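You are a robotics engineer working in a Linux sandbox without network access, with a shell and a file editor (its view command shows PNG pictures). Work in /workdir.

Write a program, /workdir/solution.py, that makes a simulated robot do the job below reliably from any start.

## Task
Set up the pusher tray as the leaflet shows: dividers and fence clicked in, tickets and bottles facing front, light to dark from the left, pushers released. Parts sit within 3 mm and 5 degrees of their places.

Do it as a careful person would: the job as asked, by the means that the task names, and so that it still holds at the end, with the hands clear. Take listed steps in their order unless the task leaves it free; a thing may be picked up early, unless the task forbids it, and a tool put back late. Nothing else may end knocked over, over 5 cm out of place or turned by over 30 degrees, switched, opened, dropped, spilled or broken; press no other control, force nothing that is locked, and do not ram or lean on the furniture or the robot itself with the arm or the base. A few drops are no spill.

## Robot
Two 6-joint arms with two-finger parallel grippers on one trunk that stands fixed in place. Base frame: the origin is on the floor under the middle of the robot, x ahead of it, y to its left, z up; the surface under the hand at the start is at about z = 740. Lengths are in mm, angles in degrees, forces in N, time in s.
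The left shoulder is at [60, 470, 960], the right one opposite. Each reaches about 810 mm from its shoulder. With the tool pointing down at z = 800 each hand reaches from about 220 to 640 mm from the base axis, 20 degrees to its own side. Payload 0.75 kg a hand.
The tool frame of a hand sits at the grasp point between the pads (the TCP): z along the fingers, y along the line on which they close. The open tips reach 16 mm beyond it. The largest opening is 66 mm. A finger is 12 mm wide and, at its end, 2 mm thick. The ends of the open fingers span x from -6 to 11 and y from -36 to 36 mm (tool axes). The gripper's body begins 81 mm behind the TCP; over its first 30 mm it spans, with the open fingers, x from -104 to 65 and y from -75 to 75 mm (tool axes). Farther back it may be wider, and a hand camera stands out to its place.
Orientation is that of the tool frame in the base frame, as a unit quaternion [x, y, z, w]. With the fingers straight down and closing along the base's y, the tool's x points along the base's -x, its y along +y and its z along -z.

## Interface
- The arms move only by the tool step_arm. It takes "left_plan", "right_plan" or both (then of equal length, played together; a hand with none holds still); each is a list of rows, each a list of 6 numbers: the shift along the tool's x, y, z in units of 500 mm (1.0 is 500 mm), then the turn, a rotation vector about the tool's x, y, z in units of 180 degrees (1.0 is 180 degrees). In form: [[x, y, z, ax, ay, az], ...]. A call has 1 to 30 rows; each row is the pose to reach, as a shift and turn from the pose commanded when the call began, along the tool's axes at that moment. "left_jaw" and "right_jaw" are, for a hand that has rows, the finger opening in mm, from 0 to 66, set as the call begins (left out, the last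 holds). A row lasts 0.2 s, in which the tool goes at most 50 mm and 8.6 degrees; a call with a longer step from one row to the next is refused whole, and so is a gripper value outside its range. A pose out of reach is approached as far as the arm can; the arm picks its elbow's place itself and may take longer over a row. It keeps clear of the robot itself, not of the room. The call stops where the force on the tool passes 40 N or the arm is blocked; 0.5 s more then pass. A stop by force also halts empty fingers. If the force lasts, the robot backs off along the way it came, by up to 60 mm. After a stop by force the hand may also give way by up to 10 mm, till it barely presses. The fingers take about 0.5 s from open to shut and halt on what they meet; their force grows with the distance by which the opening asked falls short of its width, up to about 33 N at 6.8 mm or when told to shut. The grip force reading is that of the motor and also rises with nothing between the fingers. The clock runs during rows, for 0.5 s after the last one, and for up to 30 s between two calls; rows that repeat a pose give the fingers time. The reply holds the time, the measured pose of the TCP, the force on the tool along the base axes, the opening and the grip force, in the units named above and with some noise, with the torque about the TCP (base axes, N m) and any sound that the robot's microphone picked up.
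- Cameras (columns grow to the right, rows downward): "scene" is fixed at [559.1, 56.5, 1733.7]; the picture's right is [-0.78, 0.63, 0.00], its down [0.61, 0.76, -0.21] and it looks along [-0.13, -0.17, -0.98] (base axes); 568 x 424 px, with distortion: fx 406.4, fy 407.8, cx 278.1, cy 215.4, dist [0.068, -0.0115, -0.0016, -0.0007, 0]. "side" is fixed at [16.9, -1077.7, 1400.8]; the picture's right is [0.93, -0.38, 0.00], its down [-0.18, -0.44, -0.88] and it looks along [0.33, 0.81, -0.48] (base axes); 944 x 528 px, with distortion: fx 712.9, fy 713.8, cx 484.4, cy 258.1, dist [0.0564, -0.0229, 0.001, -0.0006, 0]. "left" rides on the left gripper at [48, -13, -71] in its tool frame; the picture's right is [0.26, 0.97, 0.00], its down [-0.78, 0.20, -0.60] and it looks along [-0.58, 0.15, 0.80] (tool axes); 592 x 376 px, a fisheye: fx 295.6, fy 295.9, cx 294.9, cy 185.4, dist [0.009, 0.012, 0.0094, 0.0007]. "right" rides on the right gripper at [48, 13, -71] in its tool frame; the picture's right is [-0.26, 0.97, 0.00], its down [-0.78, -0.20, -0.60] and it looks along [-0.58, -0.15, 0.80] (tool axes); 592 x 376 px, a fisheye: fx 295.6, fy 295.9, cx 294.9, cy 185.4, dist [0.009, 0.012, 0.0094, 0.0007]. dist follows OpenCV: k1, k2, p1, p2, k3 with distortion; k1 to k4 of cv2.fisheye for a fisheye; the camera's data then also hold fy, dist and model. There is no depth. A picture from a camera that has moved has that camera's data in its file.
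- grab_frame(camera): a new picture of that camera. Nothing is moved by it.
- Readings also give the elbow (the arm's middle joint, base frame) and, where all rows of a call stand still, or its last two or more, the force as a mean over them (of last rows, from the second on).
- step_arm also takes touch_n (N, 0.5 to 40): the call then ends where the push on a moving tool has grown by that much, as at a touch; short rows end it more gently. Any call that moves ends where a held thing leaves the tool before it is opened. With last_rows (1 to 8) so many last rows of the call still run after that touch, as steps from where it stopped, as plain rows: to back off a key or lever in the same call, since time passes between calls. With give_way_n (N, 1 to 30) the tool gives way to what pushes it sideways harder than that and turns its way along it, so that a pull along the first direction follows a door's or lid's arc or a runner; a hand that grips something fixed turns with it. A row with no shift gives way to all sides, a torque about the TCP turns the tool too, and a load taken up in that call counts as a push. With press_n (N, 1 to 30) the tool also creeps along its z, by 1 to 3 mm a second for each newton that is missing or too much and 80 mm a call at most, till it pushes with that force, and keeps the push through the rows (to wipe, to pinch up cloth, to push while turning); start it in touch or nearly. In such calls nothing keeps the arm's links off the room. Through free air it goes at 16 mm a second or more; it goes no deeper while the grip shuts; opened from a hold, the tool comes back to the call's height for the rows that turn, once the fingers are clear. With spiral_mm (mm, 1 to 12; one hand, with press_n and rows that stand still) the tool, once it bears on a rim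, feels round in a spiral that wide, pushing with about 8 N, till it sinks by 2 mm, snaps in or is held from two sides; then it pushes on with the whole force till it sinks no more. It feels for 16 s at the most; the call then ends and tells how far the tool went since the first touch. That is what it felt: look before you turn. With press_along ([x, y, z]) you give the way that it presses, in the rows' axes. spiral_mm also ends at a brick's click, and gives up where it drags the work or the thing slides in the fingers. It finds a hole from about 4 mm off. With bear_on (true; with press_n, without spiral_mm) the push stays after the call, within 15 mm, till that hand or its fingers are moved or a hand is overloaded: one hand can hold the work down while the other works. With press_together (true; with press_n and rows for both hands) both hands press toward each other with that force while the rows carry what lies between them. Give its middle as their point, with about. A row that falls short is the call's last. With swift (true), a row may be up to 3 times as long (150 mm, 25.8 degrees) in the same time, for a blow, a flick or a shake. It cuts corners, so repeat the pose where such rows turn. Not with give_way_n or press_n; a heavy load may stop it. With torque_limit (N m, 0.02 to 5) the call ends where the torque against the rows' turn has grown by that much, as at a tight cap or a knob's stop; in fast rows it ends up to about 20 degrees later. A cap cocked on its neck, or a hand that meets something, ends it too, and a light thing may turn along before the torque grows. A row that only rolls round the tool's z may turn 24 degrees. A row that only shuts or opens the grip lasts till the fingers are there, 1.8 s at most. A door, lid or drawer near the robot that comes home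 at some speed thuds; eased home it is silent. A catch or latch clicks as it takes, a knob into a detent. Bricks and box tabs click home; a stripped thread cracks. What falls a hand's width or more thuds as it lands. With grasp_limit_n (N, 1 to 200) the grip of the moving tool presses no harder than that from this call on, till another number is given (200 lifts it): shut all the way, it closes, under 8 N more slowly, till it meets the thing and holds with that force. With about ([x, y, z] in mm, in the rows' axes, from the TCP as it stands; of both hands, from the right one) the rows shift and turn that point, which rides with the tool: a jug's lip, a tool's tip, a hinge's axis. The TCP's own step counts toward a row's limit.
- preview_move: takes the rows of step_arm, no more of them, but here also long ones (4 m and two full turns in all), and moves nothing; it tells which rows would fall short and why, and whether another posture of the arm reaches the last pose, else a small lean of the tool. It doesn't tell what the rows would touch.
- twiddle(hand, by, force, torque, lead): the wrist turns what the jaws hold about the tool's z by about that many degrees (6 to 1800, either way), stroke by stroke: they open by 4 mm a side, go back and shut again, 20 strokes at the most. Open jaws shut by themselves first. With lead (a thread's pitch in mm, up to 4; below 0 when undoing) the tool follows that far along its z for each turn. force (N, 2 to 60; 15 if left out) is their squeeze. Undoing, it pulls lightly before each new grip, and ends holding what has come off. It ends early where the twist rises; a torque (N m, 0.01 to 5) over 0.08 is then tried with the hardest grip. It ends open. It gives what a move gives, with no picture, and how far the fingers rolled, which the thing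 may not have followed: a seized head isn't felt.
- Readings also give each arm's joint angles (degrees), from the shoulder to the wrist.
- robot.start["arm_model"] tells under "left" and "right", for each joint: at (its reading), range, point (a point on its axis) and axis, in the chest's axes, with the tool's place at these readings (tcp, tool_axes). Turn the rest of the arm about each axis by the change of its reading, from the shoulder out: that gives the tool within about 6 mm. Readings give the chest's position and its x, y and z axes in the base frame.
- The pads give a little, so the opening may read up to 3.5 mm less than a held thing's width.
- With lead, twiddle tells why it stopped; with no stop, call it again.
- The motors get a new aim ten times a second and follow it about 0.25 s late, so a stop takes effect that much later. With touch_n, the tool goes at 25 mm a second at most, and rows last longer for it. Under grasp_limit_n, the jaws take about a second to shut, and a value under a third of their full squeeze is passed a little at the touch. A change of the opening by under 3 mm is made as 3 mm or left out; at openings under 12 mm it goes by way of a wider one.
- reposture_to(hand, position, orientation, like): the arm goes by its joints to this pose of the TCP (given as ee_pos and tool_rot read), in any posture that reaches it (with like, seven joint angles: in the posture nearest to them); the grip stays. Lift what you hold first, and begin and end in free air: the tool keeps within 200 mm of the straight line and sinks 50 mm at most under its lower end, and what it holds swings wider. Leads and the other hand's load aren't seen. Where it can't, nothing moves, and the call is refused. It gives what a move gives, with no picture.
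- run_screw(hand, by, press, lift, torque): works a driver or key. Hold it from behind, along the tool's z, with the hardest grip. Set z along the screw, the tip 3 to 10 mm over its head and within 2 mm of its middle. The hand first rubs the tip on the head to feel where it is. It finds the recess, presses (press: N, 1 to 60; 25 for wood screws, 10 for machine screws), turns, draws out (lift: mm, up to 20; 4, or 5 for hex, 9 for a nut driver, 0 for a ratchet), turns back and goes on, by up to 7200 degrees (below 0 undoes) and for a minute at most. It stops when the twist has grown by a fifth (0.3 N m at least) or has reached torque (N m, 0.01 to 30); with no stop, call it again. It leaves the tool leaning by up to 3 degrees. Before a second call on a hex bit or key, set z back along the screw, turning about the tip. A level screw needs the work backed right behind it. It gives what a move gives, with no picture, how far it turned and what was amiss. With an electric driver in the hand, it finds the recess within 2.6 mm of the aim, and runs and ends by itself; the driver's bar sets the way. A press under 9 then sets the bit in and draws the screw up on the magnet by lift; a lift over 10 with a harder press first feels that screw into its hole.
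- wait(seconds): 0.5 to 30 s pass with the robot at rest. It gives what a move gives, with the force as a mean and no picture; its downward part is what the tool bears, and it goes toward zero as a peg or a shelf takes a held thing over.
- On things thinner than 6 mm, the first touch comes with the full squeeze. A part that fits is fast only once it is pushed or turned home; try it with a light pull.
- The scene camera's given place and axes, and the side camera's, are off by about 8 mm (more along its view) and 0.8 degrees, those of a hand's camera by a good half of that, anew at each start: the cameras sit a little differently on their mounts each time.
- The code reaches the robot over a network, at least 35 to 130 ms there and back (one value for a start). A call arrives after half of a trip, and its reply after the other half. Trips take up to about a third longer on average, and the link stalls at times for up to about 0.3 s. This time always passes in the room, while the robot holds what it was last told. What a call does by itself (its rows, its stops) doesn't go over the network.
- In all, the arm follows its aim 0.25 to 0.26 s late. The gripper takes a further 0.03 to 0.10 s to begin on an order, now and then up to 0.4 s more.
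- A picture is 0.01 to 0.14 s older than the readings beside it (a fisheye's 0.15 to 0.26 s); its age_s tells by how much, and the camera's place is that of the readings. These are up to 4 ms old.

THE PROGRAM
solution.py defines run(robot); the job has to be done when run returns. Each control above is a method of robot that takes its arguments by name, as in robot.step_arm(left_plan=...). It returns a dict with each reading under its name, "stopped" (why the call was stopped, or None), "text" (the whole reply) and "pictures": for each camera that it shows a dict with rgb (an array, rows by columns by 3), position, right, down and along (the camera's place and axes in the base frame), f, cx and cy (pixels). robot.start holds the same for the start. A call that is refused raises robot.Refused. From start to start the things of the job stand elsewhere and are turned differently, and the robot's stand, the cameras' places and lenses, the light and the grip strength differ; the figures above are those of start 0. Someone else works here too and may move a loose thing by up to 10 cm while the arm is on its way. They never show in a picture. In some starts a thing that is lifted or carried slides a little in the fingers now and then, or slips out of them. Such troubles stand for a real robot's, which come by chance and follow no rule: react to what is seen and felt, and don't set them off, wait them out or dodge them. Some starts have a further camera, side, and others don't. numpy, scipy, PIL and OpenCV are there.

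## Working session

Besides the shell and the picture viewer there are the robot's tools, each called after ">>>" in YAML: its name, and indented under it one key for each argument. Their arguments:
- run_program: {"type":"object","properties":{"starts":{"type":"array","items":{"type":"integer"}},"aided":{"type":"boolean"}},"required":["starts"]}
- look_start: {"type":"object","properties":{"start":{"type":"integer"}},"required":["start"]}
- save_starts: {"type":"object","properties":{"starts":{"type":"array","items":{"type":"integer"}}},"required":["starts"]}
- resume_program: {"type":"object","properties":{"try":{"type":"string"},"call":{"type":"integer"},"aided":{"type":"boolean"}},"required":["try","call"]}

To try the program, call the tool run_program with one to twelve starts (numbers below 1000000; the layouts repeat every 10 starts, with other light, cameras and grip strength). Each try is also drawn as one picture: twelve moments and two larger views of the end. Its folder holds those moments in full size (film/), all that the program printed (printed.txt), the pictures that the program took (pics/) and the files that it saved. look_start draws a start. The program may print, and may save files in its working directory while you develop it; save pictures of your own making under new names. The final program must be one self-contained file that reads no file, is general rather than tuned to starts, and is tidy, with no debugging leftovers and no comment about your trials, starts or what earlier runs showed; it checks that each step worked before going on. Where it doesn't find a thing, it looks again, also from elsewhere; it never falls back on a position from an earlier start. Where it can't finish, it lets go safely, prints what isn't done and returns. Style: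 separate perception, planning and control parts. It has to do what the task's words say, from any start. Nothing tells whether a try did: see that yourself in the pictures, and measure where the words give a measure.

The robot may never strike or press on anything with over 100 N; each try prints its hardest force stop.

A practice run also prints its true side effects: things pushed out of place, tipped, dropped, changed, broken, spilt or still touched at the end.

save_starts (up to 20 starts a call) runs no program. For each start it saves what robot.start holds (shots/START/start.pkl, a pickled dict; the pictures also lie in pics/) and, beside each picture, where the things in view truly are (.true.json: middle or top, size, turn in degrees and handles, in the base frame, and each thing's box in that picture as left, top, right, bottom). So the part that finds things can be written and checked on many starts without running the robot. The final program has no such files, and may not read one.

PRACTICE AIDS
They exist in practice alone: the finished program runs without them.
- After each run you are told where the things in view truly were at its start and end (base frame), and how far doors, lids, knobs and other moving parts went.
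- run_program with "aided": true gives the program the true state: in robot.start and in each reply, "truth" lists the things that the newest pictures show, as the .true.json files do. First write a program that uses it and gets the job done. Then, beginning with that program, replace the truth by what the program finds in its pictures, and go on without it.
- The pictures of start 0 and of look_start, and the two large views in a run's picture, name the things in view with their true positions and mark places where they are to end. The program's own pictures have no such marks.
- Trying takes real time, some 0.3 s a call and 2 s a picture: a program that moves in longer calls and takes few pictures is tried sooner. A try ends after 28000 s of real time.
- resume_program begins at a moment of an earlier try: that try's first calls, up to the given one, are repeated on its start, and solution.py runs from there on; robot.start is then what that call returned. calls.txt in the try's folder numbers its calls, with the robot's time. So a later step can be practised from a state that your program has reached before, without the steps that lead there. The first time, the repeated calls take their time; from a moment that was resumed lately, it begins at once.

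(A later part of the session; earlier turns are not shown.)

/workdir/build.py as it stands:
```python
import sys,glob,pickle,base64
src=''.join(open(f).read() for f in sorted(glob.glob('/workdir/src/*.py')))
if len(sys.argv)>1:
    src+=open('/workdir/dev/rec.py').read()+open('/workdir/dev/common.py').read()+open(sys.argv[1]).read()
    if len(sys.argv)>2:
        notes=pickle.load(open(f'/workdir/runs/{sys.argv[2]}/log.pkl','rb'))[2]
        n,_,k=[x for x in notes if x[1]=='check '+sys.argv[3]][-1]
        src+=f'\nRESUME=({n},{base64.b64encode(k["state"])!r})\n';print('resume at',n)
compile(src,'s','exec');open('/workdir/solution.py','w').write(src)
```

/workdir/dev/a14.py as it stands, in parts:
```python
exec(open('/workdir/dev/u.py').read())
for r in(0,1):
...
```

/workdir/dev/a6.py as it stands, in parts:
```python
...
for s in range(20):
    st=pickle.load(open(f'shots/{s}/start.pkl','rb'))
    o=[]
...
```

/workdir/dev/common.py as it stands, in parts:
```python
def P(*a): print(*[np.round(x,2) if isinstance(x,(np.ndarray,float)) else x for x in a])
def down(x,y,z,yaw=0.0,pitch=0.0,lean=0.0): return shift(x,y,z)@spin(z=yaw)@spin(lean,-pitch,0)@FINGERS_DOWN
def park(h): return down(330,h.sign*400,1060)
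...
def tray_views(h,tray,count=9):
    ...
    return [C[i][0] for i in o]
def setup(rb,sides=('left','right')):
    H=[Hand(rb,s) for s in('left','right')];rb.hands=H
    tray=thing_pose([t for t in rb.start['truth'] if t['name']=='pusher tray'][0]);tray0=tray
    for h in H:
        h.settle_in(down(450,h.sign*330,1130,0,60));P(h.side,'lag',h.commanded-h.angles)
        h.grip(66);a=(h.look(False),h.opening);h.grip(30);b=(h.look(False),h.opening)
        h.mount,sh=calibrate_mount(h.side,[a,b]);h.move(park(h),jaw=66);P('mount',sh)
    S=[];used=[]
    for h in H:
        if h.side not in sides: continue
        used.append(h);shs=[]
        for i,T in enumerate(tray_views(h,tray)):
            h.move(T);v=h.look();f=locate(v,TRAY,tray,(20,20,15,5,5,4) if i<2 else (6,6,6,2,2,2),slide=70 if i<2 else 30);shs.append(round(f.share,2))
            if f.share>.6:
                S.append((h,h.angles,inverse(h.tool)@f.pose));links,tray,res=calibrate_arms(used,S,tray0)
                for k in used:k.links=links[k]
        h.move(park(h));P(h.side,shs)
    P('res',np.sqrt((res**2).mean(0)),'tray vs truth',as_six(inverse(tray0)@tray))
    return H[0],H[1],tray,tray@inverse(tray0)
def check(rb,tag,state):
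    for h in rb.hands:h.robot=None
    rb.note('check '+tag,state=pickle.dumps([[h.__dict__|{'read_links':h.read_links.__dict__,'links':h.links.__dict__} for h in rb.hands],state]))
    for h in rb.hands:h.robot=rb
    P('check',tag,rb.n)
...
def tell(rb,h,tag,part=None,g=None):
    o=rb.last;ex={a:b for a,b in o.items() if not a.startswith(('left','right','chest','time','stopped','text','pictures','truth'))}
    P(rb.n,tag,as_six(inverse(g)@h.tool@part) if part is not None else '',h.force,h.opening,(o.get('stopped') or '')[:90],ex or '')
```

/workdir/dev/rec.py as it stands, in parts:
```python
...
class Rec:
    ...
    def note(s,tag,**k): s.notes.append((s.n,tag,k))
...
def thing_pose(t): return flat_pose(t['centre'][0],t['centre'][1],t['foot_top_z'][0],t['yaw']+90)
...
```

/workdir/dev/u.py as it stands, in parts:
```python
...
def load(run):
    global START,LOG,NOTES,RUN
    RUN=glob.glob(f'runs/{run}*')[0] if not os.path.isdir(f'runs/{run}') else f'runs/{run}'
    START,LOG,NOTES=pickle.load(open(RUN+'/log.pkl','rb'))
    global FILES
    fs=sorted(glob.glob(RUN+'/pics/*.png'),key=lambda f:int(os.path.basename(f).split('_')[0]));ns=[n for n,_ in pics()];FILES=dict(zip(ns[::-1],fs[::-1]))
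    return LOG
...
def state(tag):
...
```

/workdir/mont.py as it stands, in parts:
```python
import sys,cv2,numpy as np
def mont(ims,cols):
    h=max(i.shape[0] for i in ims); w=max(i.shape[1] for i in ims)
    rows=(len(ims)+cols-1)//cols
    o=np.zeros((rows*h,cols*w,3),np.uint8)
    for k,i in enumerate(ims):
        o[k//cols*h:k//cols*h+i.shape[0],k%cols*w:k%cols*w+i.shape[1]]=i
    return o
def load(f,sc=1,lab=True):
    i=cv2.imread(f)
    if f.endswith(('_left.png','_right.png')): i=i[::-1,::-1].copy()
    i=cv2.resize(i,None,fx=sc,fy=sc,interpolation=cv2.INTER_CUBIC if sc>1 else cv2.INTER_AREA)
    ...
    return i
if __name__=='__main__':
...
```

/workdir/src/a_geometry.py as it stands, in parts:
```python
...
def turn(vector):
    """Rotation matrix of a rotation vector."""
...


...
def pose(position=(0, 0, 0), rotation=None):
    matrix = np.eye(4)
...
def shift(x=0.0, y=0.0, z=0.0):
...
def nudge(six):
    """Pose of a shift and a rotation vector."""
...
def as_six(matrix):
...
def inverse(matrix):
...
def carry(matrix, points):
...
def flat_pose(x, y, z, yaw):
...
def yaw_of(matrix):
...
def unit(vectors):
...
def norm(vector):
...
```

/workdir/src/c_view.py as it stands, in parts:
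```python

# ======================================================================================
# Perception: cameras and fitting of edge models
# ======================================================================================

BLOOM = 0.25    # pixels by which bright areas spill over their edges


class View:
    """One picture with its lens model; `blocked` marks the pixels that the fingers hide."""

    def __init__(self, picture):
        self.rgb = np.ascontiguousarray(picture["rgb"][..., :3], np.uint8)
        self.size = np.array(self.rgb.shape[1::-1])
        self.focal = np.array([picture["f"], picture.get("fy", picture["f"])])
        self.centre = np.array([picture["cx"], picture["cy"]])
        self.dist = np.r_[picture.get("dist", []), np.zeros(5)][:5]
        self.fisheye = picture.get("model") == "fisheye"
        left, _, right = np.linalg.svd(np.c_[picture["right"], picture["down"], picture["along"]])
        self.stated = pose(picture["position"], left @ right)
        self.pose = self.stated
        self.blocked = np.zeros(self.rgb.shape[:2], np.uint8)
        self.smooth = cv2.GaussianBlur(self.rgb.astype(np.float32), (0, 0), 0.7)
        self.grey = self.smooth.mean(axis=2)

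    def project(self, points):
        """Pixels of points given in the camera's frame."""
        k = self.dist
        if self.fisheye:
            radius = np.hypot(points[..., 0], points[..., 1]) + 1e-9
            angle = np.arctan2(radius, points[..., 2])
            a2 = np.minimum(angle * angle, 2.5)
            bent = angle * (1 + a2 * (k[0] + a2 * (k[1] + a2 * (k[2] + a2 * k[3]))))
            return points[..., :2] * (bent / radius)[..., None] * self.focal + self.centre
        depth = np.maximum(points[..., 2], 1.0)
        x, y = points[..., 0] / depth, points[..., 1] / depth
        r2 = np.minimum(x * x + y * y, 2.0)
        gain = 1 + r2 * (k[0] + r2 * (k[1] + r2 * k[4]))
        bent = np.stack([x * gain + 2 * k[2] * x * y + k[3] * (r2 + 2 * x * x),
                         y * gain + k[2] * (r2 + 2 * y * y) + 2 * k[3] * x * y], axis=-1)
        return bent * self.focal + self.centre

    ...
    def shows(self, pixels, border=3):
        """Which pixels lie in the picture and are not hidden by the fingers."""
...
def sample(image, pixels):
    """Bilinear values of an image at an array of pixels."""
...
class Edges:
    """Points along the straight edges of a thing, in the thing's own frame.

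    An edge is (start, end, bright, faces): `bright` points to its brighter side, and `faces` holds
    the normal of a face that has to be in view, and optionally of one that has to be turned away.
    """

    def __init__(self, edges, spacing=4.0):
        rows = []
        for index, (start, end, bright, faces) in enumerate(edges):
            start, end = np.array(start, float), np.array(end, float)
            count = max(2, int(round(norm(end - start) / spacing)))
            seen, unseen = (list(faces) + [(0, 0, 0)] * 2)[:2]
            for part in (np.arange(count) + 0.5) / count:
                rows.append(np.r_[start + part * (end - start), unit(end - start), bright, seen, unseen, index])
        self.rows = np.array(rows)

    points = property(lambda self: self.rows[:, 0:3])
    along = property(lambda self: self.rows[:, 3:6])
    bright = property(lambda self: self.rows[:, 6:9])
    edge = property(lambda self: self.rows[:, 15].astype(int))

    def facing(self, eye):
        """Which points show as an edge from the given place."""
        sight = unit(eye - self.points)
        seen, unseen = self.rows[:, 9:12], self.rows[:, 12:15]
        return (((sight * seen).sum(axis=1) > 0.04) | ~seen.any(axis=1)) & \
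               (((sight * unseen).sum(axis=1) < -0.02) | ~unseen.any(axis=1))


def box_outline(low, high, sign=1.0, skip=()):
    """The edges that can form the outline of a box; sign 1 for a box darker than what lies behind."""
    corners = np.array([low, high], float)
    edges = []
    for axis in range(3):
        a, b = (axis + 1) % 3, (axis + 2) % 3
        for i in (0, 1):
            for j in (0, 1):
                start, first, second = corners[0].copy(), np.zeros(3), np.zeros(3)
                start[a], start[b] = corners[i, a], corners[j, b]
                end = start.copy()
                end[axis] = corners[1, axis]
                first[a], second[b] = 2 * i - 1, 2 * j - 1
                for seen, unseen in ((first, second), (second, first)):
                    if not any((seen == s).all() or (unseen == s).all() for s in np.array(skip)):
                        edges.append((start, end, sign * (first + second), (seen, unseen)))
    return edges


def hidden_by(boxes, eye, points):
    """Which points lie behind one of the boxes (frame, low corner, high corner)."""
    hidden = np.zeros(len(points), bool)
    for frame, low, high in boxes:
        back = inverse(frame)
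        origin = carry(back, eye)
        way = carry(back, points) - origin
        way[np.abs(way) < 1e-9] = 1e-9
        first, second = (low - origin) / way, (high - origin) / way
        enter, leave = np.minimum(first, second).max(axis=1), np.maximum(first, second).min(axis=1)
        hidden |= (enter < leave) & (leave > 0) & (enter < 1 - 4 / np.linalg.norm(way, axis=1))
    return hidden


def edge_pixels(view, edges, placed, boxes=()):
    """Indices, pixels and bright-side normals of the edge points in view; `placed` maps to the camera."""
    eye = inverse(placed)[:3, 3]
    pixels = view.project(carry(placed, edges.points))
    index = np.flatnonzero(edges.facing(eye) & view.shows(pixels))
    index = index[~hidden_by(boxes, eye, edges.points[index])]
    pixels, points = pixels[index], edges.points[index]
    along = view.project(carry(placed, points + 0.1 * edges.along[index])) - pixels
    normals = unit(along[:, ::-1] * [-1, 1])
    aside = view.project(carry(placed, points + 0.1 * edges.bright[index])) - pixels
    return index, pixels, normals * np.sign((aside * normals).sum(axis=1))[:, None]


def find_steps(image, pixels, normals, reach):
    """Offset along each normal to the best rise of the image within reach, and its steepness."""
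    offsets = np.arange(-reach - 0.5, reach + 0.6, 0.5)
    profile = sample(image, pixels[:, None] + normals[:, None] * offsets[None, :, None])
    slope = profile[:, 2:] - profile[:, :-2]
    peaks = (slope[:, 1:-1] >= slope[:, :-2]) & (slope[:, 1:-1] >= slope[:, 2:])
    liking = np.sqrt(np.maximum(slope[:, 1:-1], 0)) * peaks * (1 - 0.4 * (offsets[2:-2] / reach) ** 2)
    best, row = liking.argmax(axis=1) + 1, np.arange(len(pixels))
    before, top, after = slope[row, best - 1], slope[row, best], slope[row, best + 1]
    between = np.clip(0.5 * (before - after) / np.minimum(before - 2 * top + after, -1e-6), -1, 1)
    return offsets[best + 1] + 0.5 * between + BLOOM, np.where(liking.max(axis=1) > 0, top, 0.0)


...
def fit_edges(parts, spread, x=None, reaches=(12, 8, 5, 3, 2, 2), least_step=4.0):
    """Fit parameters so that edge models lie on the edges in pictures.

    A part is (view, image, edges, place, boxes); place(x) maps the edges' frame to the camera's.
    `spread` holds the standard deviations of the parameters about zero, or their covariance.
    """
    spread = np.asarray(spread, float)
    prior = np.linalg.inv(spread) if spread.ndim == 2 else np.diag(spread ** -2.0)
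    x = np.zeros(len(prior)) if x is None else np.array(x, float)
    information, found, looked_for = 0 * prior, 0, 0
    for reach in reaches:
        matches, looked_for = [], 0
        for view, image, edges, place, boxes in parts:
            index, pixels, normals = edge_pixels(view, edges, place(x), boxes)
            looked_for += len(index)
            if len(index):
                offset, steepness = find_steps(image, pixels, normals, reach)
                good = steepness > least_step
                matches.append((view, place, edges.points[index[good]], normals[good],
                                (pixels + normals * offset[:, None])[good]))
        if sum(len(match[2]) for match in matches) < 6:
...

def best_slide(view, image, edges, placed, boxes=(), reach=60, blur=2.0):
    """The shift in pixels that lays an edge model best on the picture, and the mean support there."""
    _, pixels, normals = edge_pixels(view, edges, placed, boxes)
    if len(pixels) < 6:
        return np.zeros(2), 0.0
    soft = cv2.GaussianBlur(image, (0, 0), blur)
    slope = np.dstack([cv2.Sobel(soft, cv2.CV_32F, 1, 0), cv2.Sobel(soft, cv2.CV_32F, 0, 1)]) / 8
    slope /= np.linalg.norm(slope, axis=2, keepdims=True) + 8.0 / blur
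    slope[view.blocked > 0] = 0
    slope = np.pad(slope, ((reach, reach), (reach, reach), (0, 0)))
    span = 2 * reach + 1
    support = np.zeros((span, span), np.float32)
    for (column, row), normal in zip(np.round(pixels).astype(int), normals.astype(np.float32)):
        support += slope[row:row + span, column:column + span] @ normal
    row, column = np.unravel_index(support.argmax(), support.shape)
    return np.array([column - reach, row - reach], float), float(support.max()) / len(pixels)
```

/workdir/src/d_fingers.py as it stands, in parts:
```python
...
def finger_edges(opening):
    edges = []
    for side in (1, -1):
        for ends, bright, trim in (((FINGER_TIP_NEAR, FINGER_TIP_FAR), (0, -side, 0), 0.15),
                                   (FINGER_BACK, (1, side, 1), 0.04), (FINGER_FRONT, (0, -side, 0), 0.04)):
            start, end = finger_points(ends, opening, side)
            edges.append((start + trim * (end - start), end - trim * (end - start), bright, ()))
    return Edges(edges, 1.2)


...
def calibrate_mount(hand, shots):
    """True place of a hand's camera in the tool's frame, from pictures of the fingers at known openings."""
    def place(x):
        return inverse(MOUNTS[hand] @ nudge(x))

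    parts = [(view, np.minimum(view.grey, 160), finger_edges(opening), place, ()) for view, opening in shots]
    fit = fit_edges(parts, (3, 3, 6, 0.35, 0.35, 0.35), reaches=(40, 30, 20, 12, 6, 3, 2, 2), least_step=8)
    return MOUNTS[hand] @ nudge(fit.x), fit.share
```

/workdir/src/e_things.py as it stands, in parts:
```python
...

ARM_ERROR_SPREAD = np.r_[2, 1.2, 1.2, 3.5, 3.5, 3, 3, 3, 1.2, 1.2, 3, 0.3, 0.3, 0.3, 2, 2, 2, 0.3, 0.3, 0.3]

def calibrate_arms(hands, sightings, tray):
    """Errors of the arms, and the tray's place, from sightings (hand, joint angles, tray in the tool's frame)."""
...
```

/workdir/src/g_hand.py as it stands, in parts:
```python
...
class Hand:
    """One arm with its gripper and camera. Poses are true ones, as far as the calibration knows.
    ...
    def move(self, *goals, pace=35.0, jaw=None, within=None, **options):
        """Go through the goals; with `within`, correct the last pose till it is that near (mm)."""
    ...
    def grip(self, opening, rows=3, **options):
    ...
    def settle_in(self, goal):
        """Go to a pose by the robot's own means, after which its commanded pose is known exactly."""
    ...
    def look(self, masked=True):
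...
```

View /workdir/v/a.png

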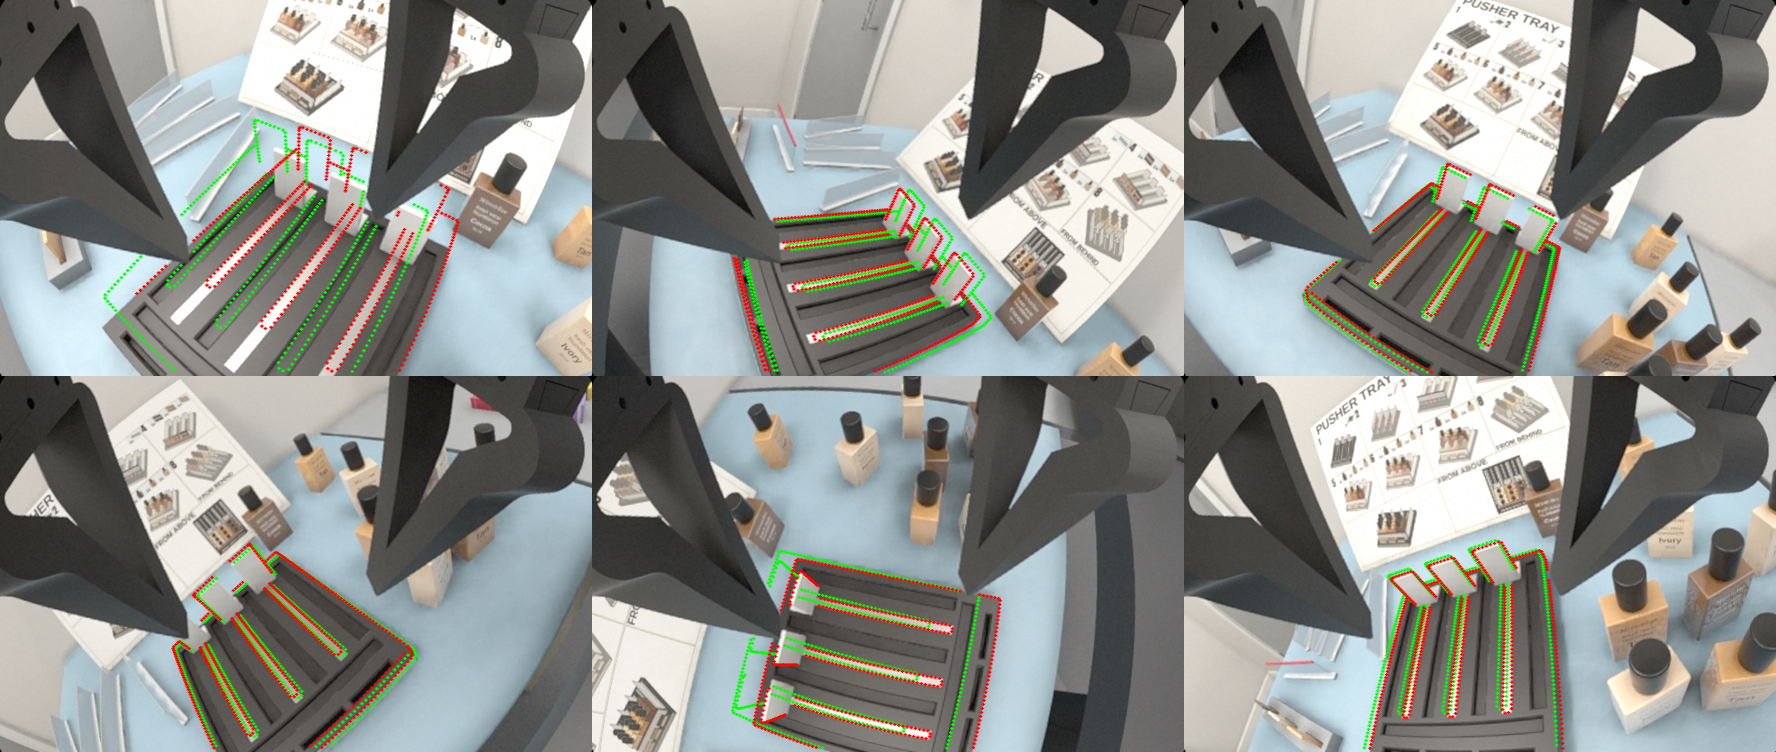

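```bash
cd /workdir && python3 - <<'E'
s=open('src/c_view.py').read()
s=s.replace('''        self.smooth = cv2.GaussianBlur(self.rgb.astype(np.float32), (0, 0), 0.7)
        self.grey = self.smooth.mean(axis=2)
''','''        self.smooth = cv2.GaussianBlur(self.rgb.astype(np.float32), (0, 0), 0.7)
        red, green, blue = self.smooth.transpose(2, 0, 1)
        self.images = {"grey": (red + green + blue) / 3, "pale": red.copy(), "warm": red - blue, "red": red - green}
''')
s=s.replace('''    def __init__(self, edges, spacing=4.0):
        rows = []''','''    def __init__(self, image, edges, spacing=4.0, boxes=()):
        self.image, self.listed = image, edges
        self.boxes = [(np.eye(4), np.array(low, float), np.array(high, float)) for low, high in boxes]
        rows = []''')
s=s.replace('''            count = max(2, int''','''            count = max(1, int''')
s=s.replace('''    """Points along the straight edges of a thing, in the thing's own frame.
''','''    """Points along the straight edges of a thing, in the thing's own frame, as one kind of image shows them.
''').replace('''and optionally of one that has to be turned away.
''','''and optionally of one that has to be turned away.
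    `boxes` are parts of the thing that can hide the edges.
''')
s=s.replace('''        sight = unit(eye - self.points)
        seen, unseen''','''        sight = unit(eye - self.points)
        seen, unseen''')
s=s.replace("index = index[~hidden_by(boxes, eye, edges.points[index])]","index = index[~hidden_by(edges.boxes + list(boxes), eye, edges.points[index])]")
s=s.replace("A part is (view, image, edges, place, boxes)","A part is (view, edges, place, boxes)").replace("for view, image, edges, place, boxes in parts:","for view, edges, place, boxes in parts:").replace("find_steps(image, pixels, normals, reach)\n                good","find_steps(view.images[edges.image], pixels, normals, reach)\n                good")
s=s[:s.index('def best_slide')]+'''def soft_slopes(view, image, blur):
    """Direction of the slope of an image at each pixel, faded where the slope is weak or hidden."""
    soft = cv2.GaussianBlur(view.images[image], (0, 0), blur)
    slopes = np.dstack([cv2.Sobel(soft, cv2.CV_32F, 1, 0), cv2.Sobel(soft, cv2.CV_32F, 0, 1)]) / 8
    slopes /= np.linalg.norm(slopes, axis=2, keepdims=True) + 6.0 / blur
    slopes[view.blocked > 0] = 0
    return slopes


def sweep(view, shape, frame, half, yaws, step, blur):
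    """How well a picture supports a thing at each place of a grid in a frame's x-y plane, for each yaw.

    Gives the grid's coordinates, the summed support and the number of edge points in view.
    """
    xs, ys = (np.arange(-int(size / step), int(size / step) + 1) * step for size in half)
    pad = int(shape.radius / step) + 2
    wide = np.stack(np.meshgrid(*(np.arange(-pad, len(v) + pad) * step + v[0] for v in (xs, ys)), indexing="ij"), -1)
    to_camera = inverse(view.pose) @ frame
    eye = inverse(to_camera)[:3, 3]
    support, count = np.zeros((2, len(yaws), len(xs), len(ys)), np.float32)
    for edges in shape.layers:
        slopes = soft_slopes(view, edges.image, blur)
        rows = Edges(edges.image, edges.listed, shape.coarse).rows
        for level in np.unique(np.round(rows[:, 2])):
            points = np.dstack([wide, np.full(wide.shape[:2], level)])
            pixels = view.project(carry(to_camera, points))
            slope = sample(slopes, pixels)
            # The image's slope as a direction in the frame, square to the line of sight.
            rise = np.stack([((view.project(carry(to_camera, points + axis)) - pixels) * slope).sum(axis=-1)
                             for axis in np.eye(3)], axis=-1)
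            rise = (unit(rise) * np.linalg.norm(slope, axis=-1, keepdims=True)).astype(np.float32)
            sight = unit(eye - points).astype(np.float32)
            twist, shown = np.cross(sight, rise), view.shows(pixels)
            for k, yaw in enumerate(yaws):
                chosen = rows[np.round(rows[:, 2]) == level, :15].reshape(-1, 5, 3) @ turn((0, 0, yaw)).T
                for point, along, bright, seen, unseen in chosen.astype(np.float32):
                    i, j = pad + np.round(point[:2] / step).astype(int)
                    window = np.s_[i:i + len(xs), j:j + len(ys)]
                    valid = shown[window] & (np.abs(sight[window] @ along) < 0.97)
                    if seen.any():
                        valid &= sight[window] @ seen > 0.04
                    if unseen.any():
                        valid &= sight[window] @ unseen < -0.02
                    agreement = (twist[window] @ along) * np.sign(sight[window] @ np.cross(bright, along))
                    agreement /= np.sqrt(np.maximum(1 - (sight[window] @ along) ** 2, 0.05))
                    support[k] += valid * agreement * np.abs(agreement)
                    count[k] += valid
    return xs, ys, support, count
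'''
s=s.replace('''            for part in (np.arange(count) + 0.5) / count:
                rows.append(np.r_[start + part * (end - start), unit(end - start), bright, seen, unseen, index])''','''            for part in (np.arange(count) + 0.5) / count:
                rows.append(np.r_[start + part * (end - start), unit(end - start), bright, seen, unseen])''').replace("for index, (start, end, bright, faces) in enumerate(edges):","for start, end, bright, faces in edges:").replace('''    edge = property(lambda self: self.rows[:, 15].astype(int))
''','')
s=s.replace("for s in np.array(skip)):","for s in np.array(skip).reshape(-1, 3)):")
s=s.replace('''def hidden_by(''','''def top_outline(low, high, height):
    """The edges of a level rectangle that is brighter than what lies round it."""
    (x0, y0), (x1, y1) = low, high
    ring = np.array([(x0, y0, height), (x1, y0, height), (x1, y1, height), (x0, y1, height)], float)
    return [(a, b, unit(np.cross((0, 0, 1), b - a)), [(0, 0, 1)]) for a, b in zip(ring, np.roll(ring, -1, axis=0))]


def cylinder_outline(radius, bottom, top, sides=20):
    """The edges that can form the outline of a dark upright cylinder."""
    def outward(angle):
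        return turn((0, 0, angle))[:, 0]

    edges, up, half = [], np.array([0.0, 0.0, 1.0]), 180.0 / sides
    for angle in np.arange(sides) * 2 * half:
        out = outward(angle)
        middle, aside = radius * out, np.cross(up, out)
        for sense in (1, -1):
            edges.append((middle + (bottom + 2) * up, middle + (top - 2) * up, out,
                          [outward(angle + sense * (half + 2)), outward(angle - sense * (half + 2))]))
        edges.append((middle + top * up - aside, middle + top * up + aside, out + up, [up, out]))
        edges.append((middle + bottom * up - aside, middle + bottom * up + aside, out - up, [out]))
    return edges


def hidden_by(''')
open('src/c_view.py','w').write(s)
s=open('src/d_fingers.py').read()
s=s.replace("return Edges(edges, 1.2)",'return Edges("shade", edges, 1.2)').replace('''    parts = [(view, np.minimum(view.grey, 160), finger_edges(opening), place, ()) for view, opening in shots]
''','''    for view, _ in shots:
        view.images["shade"] = np.minimum(view.images["grey"], 160)
    parts = [(view, finger_edges(opening), place, ()) for view, opening in shots]
''')
open('src/d_fingers.py','w').write(s)
s=open('src/e_things.py').read()
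cal=s[s.index('ARM_ERROR_SPREAD = '):]
open('src/e_things.py','w').write('''

# ======================================================================================
# Perception: the shapes of the things
# ======================================================================================

TABLE = 740.0
UP, DOWN = (0, 0, 1), (0, 0, -1)


class Shape:
    """A kind of thing, in a frame at the middle of its underside: its edges and the boxes that it fills.

    `coarse` is the spacing of edge points in a search, and `slides` are shifts at which a fit can stick wrongly.
    """

    def __init__(self, name, layers, boxes, coarse, slides=()):
        self.name, self.layers, self.coarse, self.slides = name, layers, coarse, slides
        self.boxes = [(np.array(low, float), np.array(high, float)) for low, high in boxes]
        self.radius = max(np.linalg.norm(edges.points[:, :2], axis=1).max() for edges in layers) + 3
        self.height = max(high[2] for _, high in self.boxes)

    def solids(self, frame):
        return [(frame, low, high) for low, high in self.boxes]


# The tray's x runs from its front to its back, its y to the left.
TRAY_HALF, TRAY_TOP = (108.8, 91.8), 18.0
LANES = (52.0, 0.0, -52.0)
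PUSHER_FRONT, PUSHER_THICK, PUSHER_HALF, PUSHER_TOP = 74.2, 3.0, 14.9, 71.8


def tray_shape():
    (length, width), top = TRAY_HALF, TRAY_TOP
    edges = box_outline((-length, -width, 0), (length, width, top))
    edges.append(((-length, 5 - width, top), (-length, width - 5, top), (-1, 0, -1), [(-1, 0, 0)]))
    boxes = []
    for lane in LANES:
        for side in (1, -1):
            edges.append(((-63.8, lane + 4 * side, top), (71.2, lane + 4 * side, top), (0, -side, 0), [UP]))
        edges += 2 * [((-64.8, lane - 3, top), (-64.8, lane + 3, top), (1, 0, 0), [UP])]
        low = np.array((PUSHER_FRONT, lane - PUSHER_HALF, top))
        high = np.array((PUSHER_FRONT + PUSHER_THICK, lane + PUSHER_HALF, PUSHER_TOP))
        edges += box_outline(low + (0, 0, 5), high, -1, skip=[DOWN])
        boxes += [(low - (1, 1, 0), high + 1), (low - (0, 1, 0), (PUSHER_FRONT + 20, high[1] + 1, top + 12))]
    return Shape("tray", [Edges("grey", edges, 4.0, boxes)], boxes + [((-length, -width, 0), (length, width, top))],
                 coarse=30.0, slides=(-36, -24, -12, 12, 24, 36))


# Dividers, the fence and tickets are flat: their x runs along them.
RAIL_HALF, FOOT_HALF, FOOT_TOP = 80.0, 5.0, 6.0
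DIVIDER_TOP, FENCE_TOP = 38.0, 46.0
TICKET_HALF, TICKET_TOP = (21.0, 2.0), 42.0


def rail_shape(name, top, rim_half, rim_low=None):
    """A clear blade on a white foot; with `rim_low`, it has a red rim from there up."""
    foot = (-RAIL_HALF, -FOOT_HALF, 0), (RAIL_HALF, FOOT_HALF, FOOT_TOP)
    sides = top_outline(foot[0][:2], foot[1][:2], FOOT_TOP)
    rim = (-RAIL_HALF, -rim_half, rim_low or top - 1), (RAIL_HALF, rim_half, top)
    layers = [Edges("pale", sides[0::2], 5.0, [rim]), Edges("pale", 3 * sides[1::2], 3.0, [rim])]
    if rim_low:
        outline = box_outline(*rim, -1)
        layers.append(Edges("red", outline + 4 * [edge for edge in outline if edge[0][0] == edge[1][0]], 5.0))
    else:
        layers.append(Edges("pale", top_outline(rim[0][:2], rim[1][:2], top), 8.0))
    return Shape(name, layers, [foot, ((-RAIL_HALF, -rim_half, 0), rim[1])], coarse=20.0, slides=(-14, -7, 7, 14))


def ticket_shape(sunk=17.0):
    (length, width), top = TICKET_HALF, TICKET_TOP
    edges = box_outline((-length, -width, sunk), (length, width, top), -1, skip=[DOWN])
    return Shape("ticket", [Edges("warm", edges, 2.0)], [((-length, -width, 0), (length, width, top))], coarse=9.0)


# A bottle's front looks along its -x.
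BOTTLE_HALF, BOTTLE_SHOULDER = (13.0, 22.5), 66.0
CAP_RADIUS, CAP_BOTTOM, CAP_TOP = 10.5, 69.0, 94.0


def bottle_shape():
    body = (-BOTTLE_HALF[0], -BOTTLE_HALF[1], 0), (BOTTLE_HALF[0], BOTTLE_HALF[1], BOTTLE_SHOULDER)
    cap = (-CAP_RADIUS, -CAP_RADIUS, BOTTLE_SHOULDER), (CAP_RADIUS, CAP_RADIUS, CAP_TOP)
    return Shape("bottle", [Edges("warm", box_outline(*body, -1), 3.0, [cap]),
                            Edges("pale", cylinder_outline(CAP_RADIUS, CAP_BOTTOM, CAP_TOP), 3.0)],
                 [body, cap], coarse=20.0)


TRAY, TICKET, BOTTLE = tray_shape(), ticket_shape(), bottle_shape()
DIVIDER, FENCE = rail_shape("divider", DIVIDER_TOP, 1.5), rail_shape("fence", FENCE_TOP, 2.0, FENCE_TOP - 5)


# ======================================================================================
# Perception: finding and measuring things
# ======================================================================================

def locate(views, shape, guess, spread, boxes=(), reach=8):
    """Fit a thing's pose in the room to pictures; `spread` is the doubt of the guess along the thing's axes."""
    boxes = [(inverse(guess) @ frame, low, high) for frame, low, high in boxes]
    parts = [(view, edges, lambda x, placed=inverse(view.pose) @ guess: placed @ nudge(x), boxes)
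             for view in views for edges in shape.layers]
    reaches = [value for value in (20, 16, 12, 8, 5, 3) if value <= reach] + [2, 2]
    best = first = fit_edges(parts, spread, None, reaches)
    for slide in shape.slides if first.share < 0.93 else ():
        if abs(first.x[0] + slide) < 4 * spread[0]:
            fit = fit_edges(parts, spread, first.x + (slide, 0, 0, 0, 0, 0), reaches[-5:])
            best = fit if fit.share > best.share + 0.01 else best
    best.pose = guess @ nudge(best.x)
    return best


def likely_places(views, shape, frame, half, yaws, most, step=3.0, blur=1.8):
    """The best supported poses of a thing about a frame, with their support, best first."""
    sweeps = [sweep(view, shape, frame, half, yaws, step, blur) for view in views]
    xs, ys = sweeps[0][:2]
    support, count = (sum(each[i] for each in sweeps) for i in (2, 3))
    score = support / (count + 0.3 * count.max() / len(views) + 1)
    best, turned = score.max(axis=0), score.argmax(axis=0)
    places = []
    for _ in range(most):
        i, j = np.unravel_index(best.argmax(), best.shape)
        place = flat_pose(xs[i], ys[j], 0, yaws[turned[i, j]])
        places.append((frame @ place, float(best[i, j])))
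        local = carry(inverse(place), np.stack(np.meshgrid(xs, ys, [0], indexing="ij"), -1)[:, :, 0])
        best[(np.abs(local[..., :2]) < np.max([high[:2] for _, high in shape.boxes], axis=0) + 8).all(axis=-1)] = -1
    return places


'''+cal)
s=open('dev/common.py').read()
a=s.index('def setup');b=s.index('def check')
s=s[:a]+'''def setup(rb):
    H=[Hand(rb,s) for s in('left','right')];rb.hands=H
    for h in H:
        h.settle_in(down(450,h.sign*330,1130,0,60))
        h.grip(66);a=(h.look(False),h.opening);h.grip(30);b=(h.look(False),h.opening)
        h.mount,sh=calibrate_mount(h.side,[a,b]);h.move(park(h),jaw=66)
    sc=View(rb.grab_frame(camera='scene')['pictures']['scene'])
    true=thing_pose([t for t in rb.start['truth'] if t['name']=='pusher tray'][0])
    g,sup=likely_places([sc],TRAY,shift(400,-50,TABLE),(200,200),np.arange(-40,41,4),1,5.0,1.2)[0]
    f=locate([sc],TRAY,g,(10,10,10,1,1,4),reach=3);tray0=tray=flat_pose(*f.pose[:2,3],TABLE,yaw_of(f.pose));P('scene',sup,f.share,as_six(inverse(true)@tray))
    S=[];used=[];V=[]
    for h in H:
        used.append(h);shs=[]
        for i,T in enumerate(tray_views(h,tray)):
            h.move(T);v=h.look();V.append((h,h.angles,v))
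            g=likely_places([v],TRAY,tray,(60,60),np.arange(-12,13,3),1,4.0,4.0)[0][0] if i<2 else tray
            f=locate([v],TRAY,g,(15,15,15,4,4,4),reach=20);shs.append(round(f.share,2))
            if f.share>.75:
                S.append((h,h.angles,inverse(h.tool)@f.pose));links,tray,res=calibrate_arms(used,S,tray0)
                for k in used:k.links=links[k]
        h.move(park(h));P(h.side,shs)
    P('res',np.sqrt((res**2).mean(0)),'tray vs truth',as_six(inverse(true)@tray))
    return H[0],H[1],tray,tray@inverse(true)
'''+s[b:]
open('dev/common.py','w').write(s)
exec(open('/workdir/dev/u.py').read())
load('007');H,(tray,W)=state('cal')
for n in(33,35,37,39,41,43):
    v=view(n);t0=time.time();g,sup=likely_places([v],TRAY,tray,(60,60),np.arange(-12,13,3),1,4.0,4.0)[0];t1=time.time()
    f=locate([v],TRAY,g,(15,15,15,4,4,4),reach=20);print(n,sup,as_six(inverse(tray)@g),f.share,f.x,t1-t0,time.time()-t1)
for s in range(20):
    st=pickle.load(open(f'shots/{s}/start.pkl','rb'));t=json.load(open(glob.glob(f'shots/{s}/pics/*scene*.true.json')[0]))['things'][0]
    true=flat_pose(*t['centre'][:2],740,t['yaw']+90);sc=View(st['pictures']['scene']);t0=time.time()
    g,sup=likely_places([sc],TRAY,shift(400,-50,TABLE),(200,200),np.arange(-40,41,4),1,5.0,1.2)[0]
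    f=locate([sc],TRAY,g,(10,10,10,1,1,4),reach=3);print(s,round(sup,2),round(f.share,2),as_six(inverse(true)@f.pose),round(time.time()-t0,1))
E
```

```text
33 0.40084120631217957 [-20. -28.   0.   0.   0.  -3.] 0.9302949061662198 [-0.92  0.04  0.5  -1.44  5.01  1.29] 0.2510559558868408 0.02541971206665039
35 0.36965394020080566 [-12.   4.   0.   0.   0.   0.] 0.8183807439824945 [-0.6   0.24 -0.67  0.28 -0.02  1.03] 0.2235250473022461 0.104339599609375
37 0.36267170310020447 [-4. -4.  0.  0.  0.  0.] 0.8811188811188811 [-3.15  0.1   7.68 -0.54 -1.35 -0.88] 0.20714521408081055 0.07917594909667969
39 0.37934526801109314 [-4.  4.  0.  0.  0.  0.] 0.8849765258215962 [-0.47 -2.31  3.05 -1.   -0.54 -0.27] 0.19552373886108398 0.08811664581298828
41 0.47442787885665894 [-24.   0.   0.   0.   0.   0.] 1.0 [-0.39  1.61 -0.54 -0.48  0.95  1.26] 0.1905825138092041 0.020671844482421875
43 0.3441322147846222 [-4. -4.  0.  0.  0.  0.] 0.8813953488372093 [ 1.02 -0.54 -1.77 -0.9  -0.29  0.  ] 0.16977143287658691 0.10758566856384277
0 0.37 0.99 [-6.03  4.5  22.07 -0.43  0.54 -0.57] 0.5
1 0.23 0.73 [16.78 -2.55  3.14 -0.06 -0.52 -0.13] 0.6
2 0.32 0.84 [ 1.03 -8.8  14.38 -0.1   0.04 -0.33] 0.6
3 0.38 0.93 [  1.29 -13.44   3.94  -0.28   0.17   0.59] 0.5
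4 0.28 0.78 [ 1.7   8.26  7.13  0.01 -0.42 -1.04] 0.5
5 0.28 0.88 [ 15.03 -22.57  -8.33  -0.37  -0.52   0.64] 0.6
6 0.33 0.84 [-2.9   2.54  1.37 -0.35 -0.69  0.57] 0.6
7 0.28 0.89 [ -3.16 -12.03  21.82  -0.22  -0.17   0.18] 0.5
8 0.36 0.87 [ 5.78 13.48 13.78  0.25 -0.42 -0.26] 0.5
9 0.26 0.74 [ 0.08 -5.18  6.   -0.3  -0.41 -0.55] 0.5
10 0.39 1.0 [ 6.45 -3.25  0.41 -0.22 -0.63 -0.81] 0.7
11 0.26 0.74 [10.16 12.59  6.58 -0.12 -0.25 -0.36] 0.8
12 0.38 0.99 [-6.42 -0.94 -5.47 -0.08 -0.71  0.59] 0.7
13 0.29 0.79 [-4.69 -2.62 -5.87  0.02  0.02  0.25] 0.8
14 0.32 0.8 [ -8.6  -15.66   2.12  -0.07   0.08  -0.13] 0.6
15 0.35 0.93 [-7.74 -9.26 13.42 -0.4   0.1  -0.03] 0.5
16 0.26 0.75 [-17.77  11.38   2.09   0.06   0.03   0.49] 0.6
17 0.33 0.74 [-13.85  -4.72  -6.12  -0.16   0.82  -0.35] 0.5
18 0.38 0.93 [ 6.04 14.2  -0.53  0.31 -0.62  0.23] 0.6
19 0.22 0.7 [-19.61   3.63  12.48   0.     0.14  -0.63] 0.5
```

```bash
cd /workdir && cat > dev/e3.py <<'E'
def experiment(rb):
    L,R,tray,W=setup(rb)
    check(rb,'cal',(tray,W))
    def go(h,T,tag,**k):
        if h.reaches(T): h.move(T,**k);h.look();rb.note(tag)
    for p in((240,190,960,0,5),(390,190,1030,0,-10),(500,190,1010,0,0),(400,300,1000,-90,0),(330,80,960,90,0)): go(L,down(*p),'survey')
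    for t in rb.truth:
        T=W@thing_pose(t)
        if 'divider' in t['name']: go(L,T@down(-45,0,130,0,0),'divider')
    for t in rb.truth:
        T=W@thing_pose(t)
        if 'ticket' in t['name']: go(L,T@down(-45,0,100,0,10),'ticket');go(L,T@down(-10,0,90,-90,20),'ticket side')
    L.move(down(300,250,950),park(L))
    for p in((230,-300,980,0,5),(370,-300,1050,0,-10),(500,-300,1030,0,0),(450,-300,1000,170,0)): go(R,down(*p),'survey')
    for t in rb.truth:
        T=W@thing_pose(t)
        if 'bottle' in t['name']: go(R,T@down(-35,0,150,0,10),'bottle')
E
python3 build.py dev/e3.py
```

```text
(no output)
```

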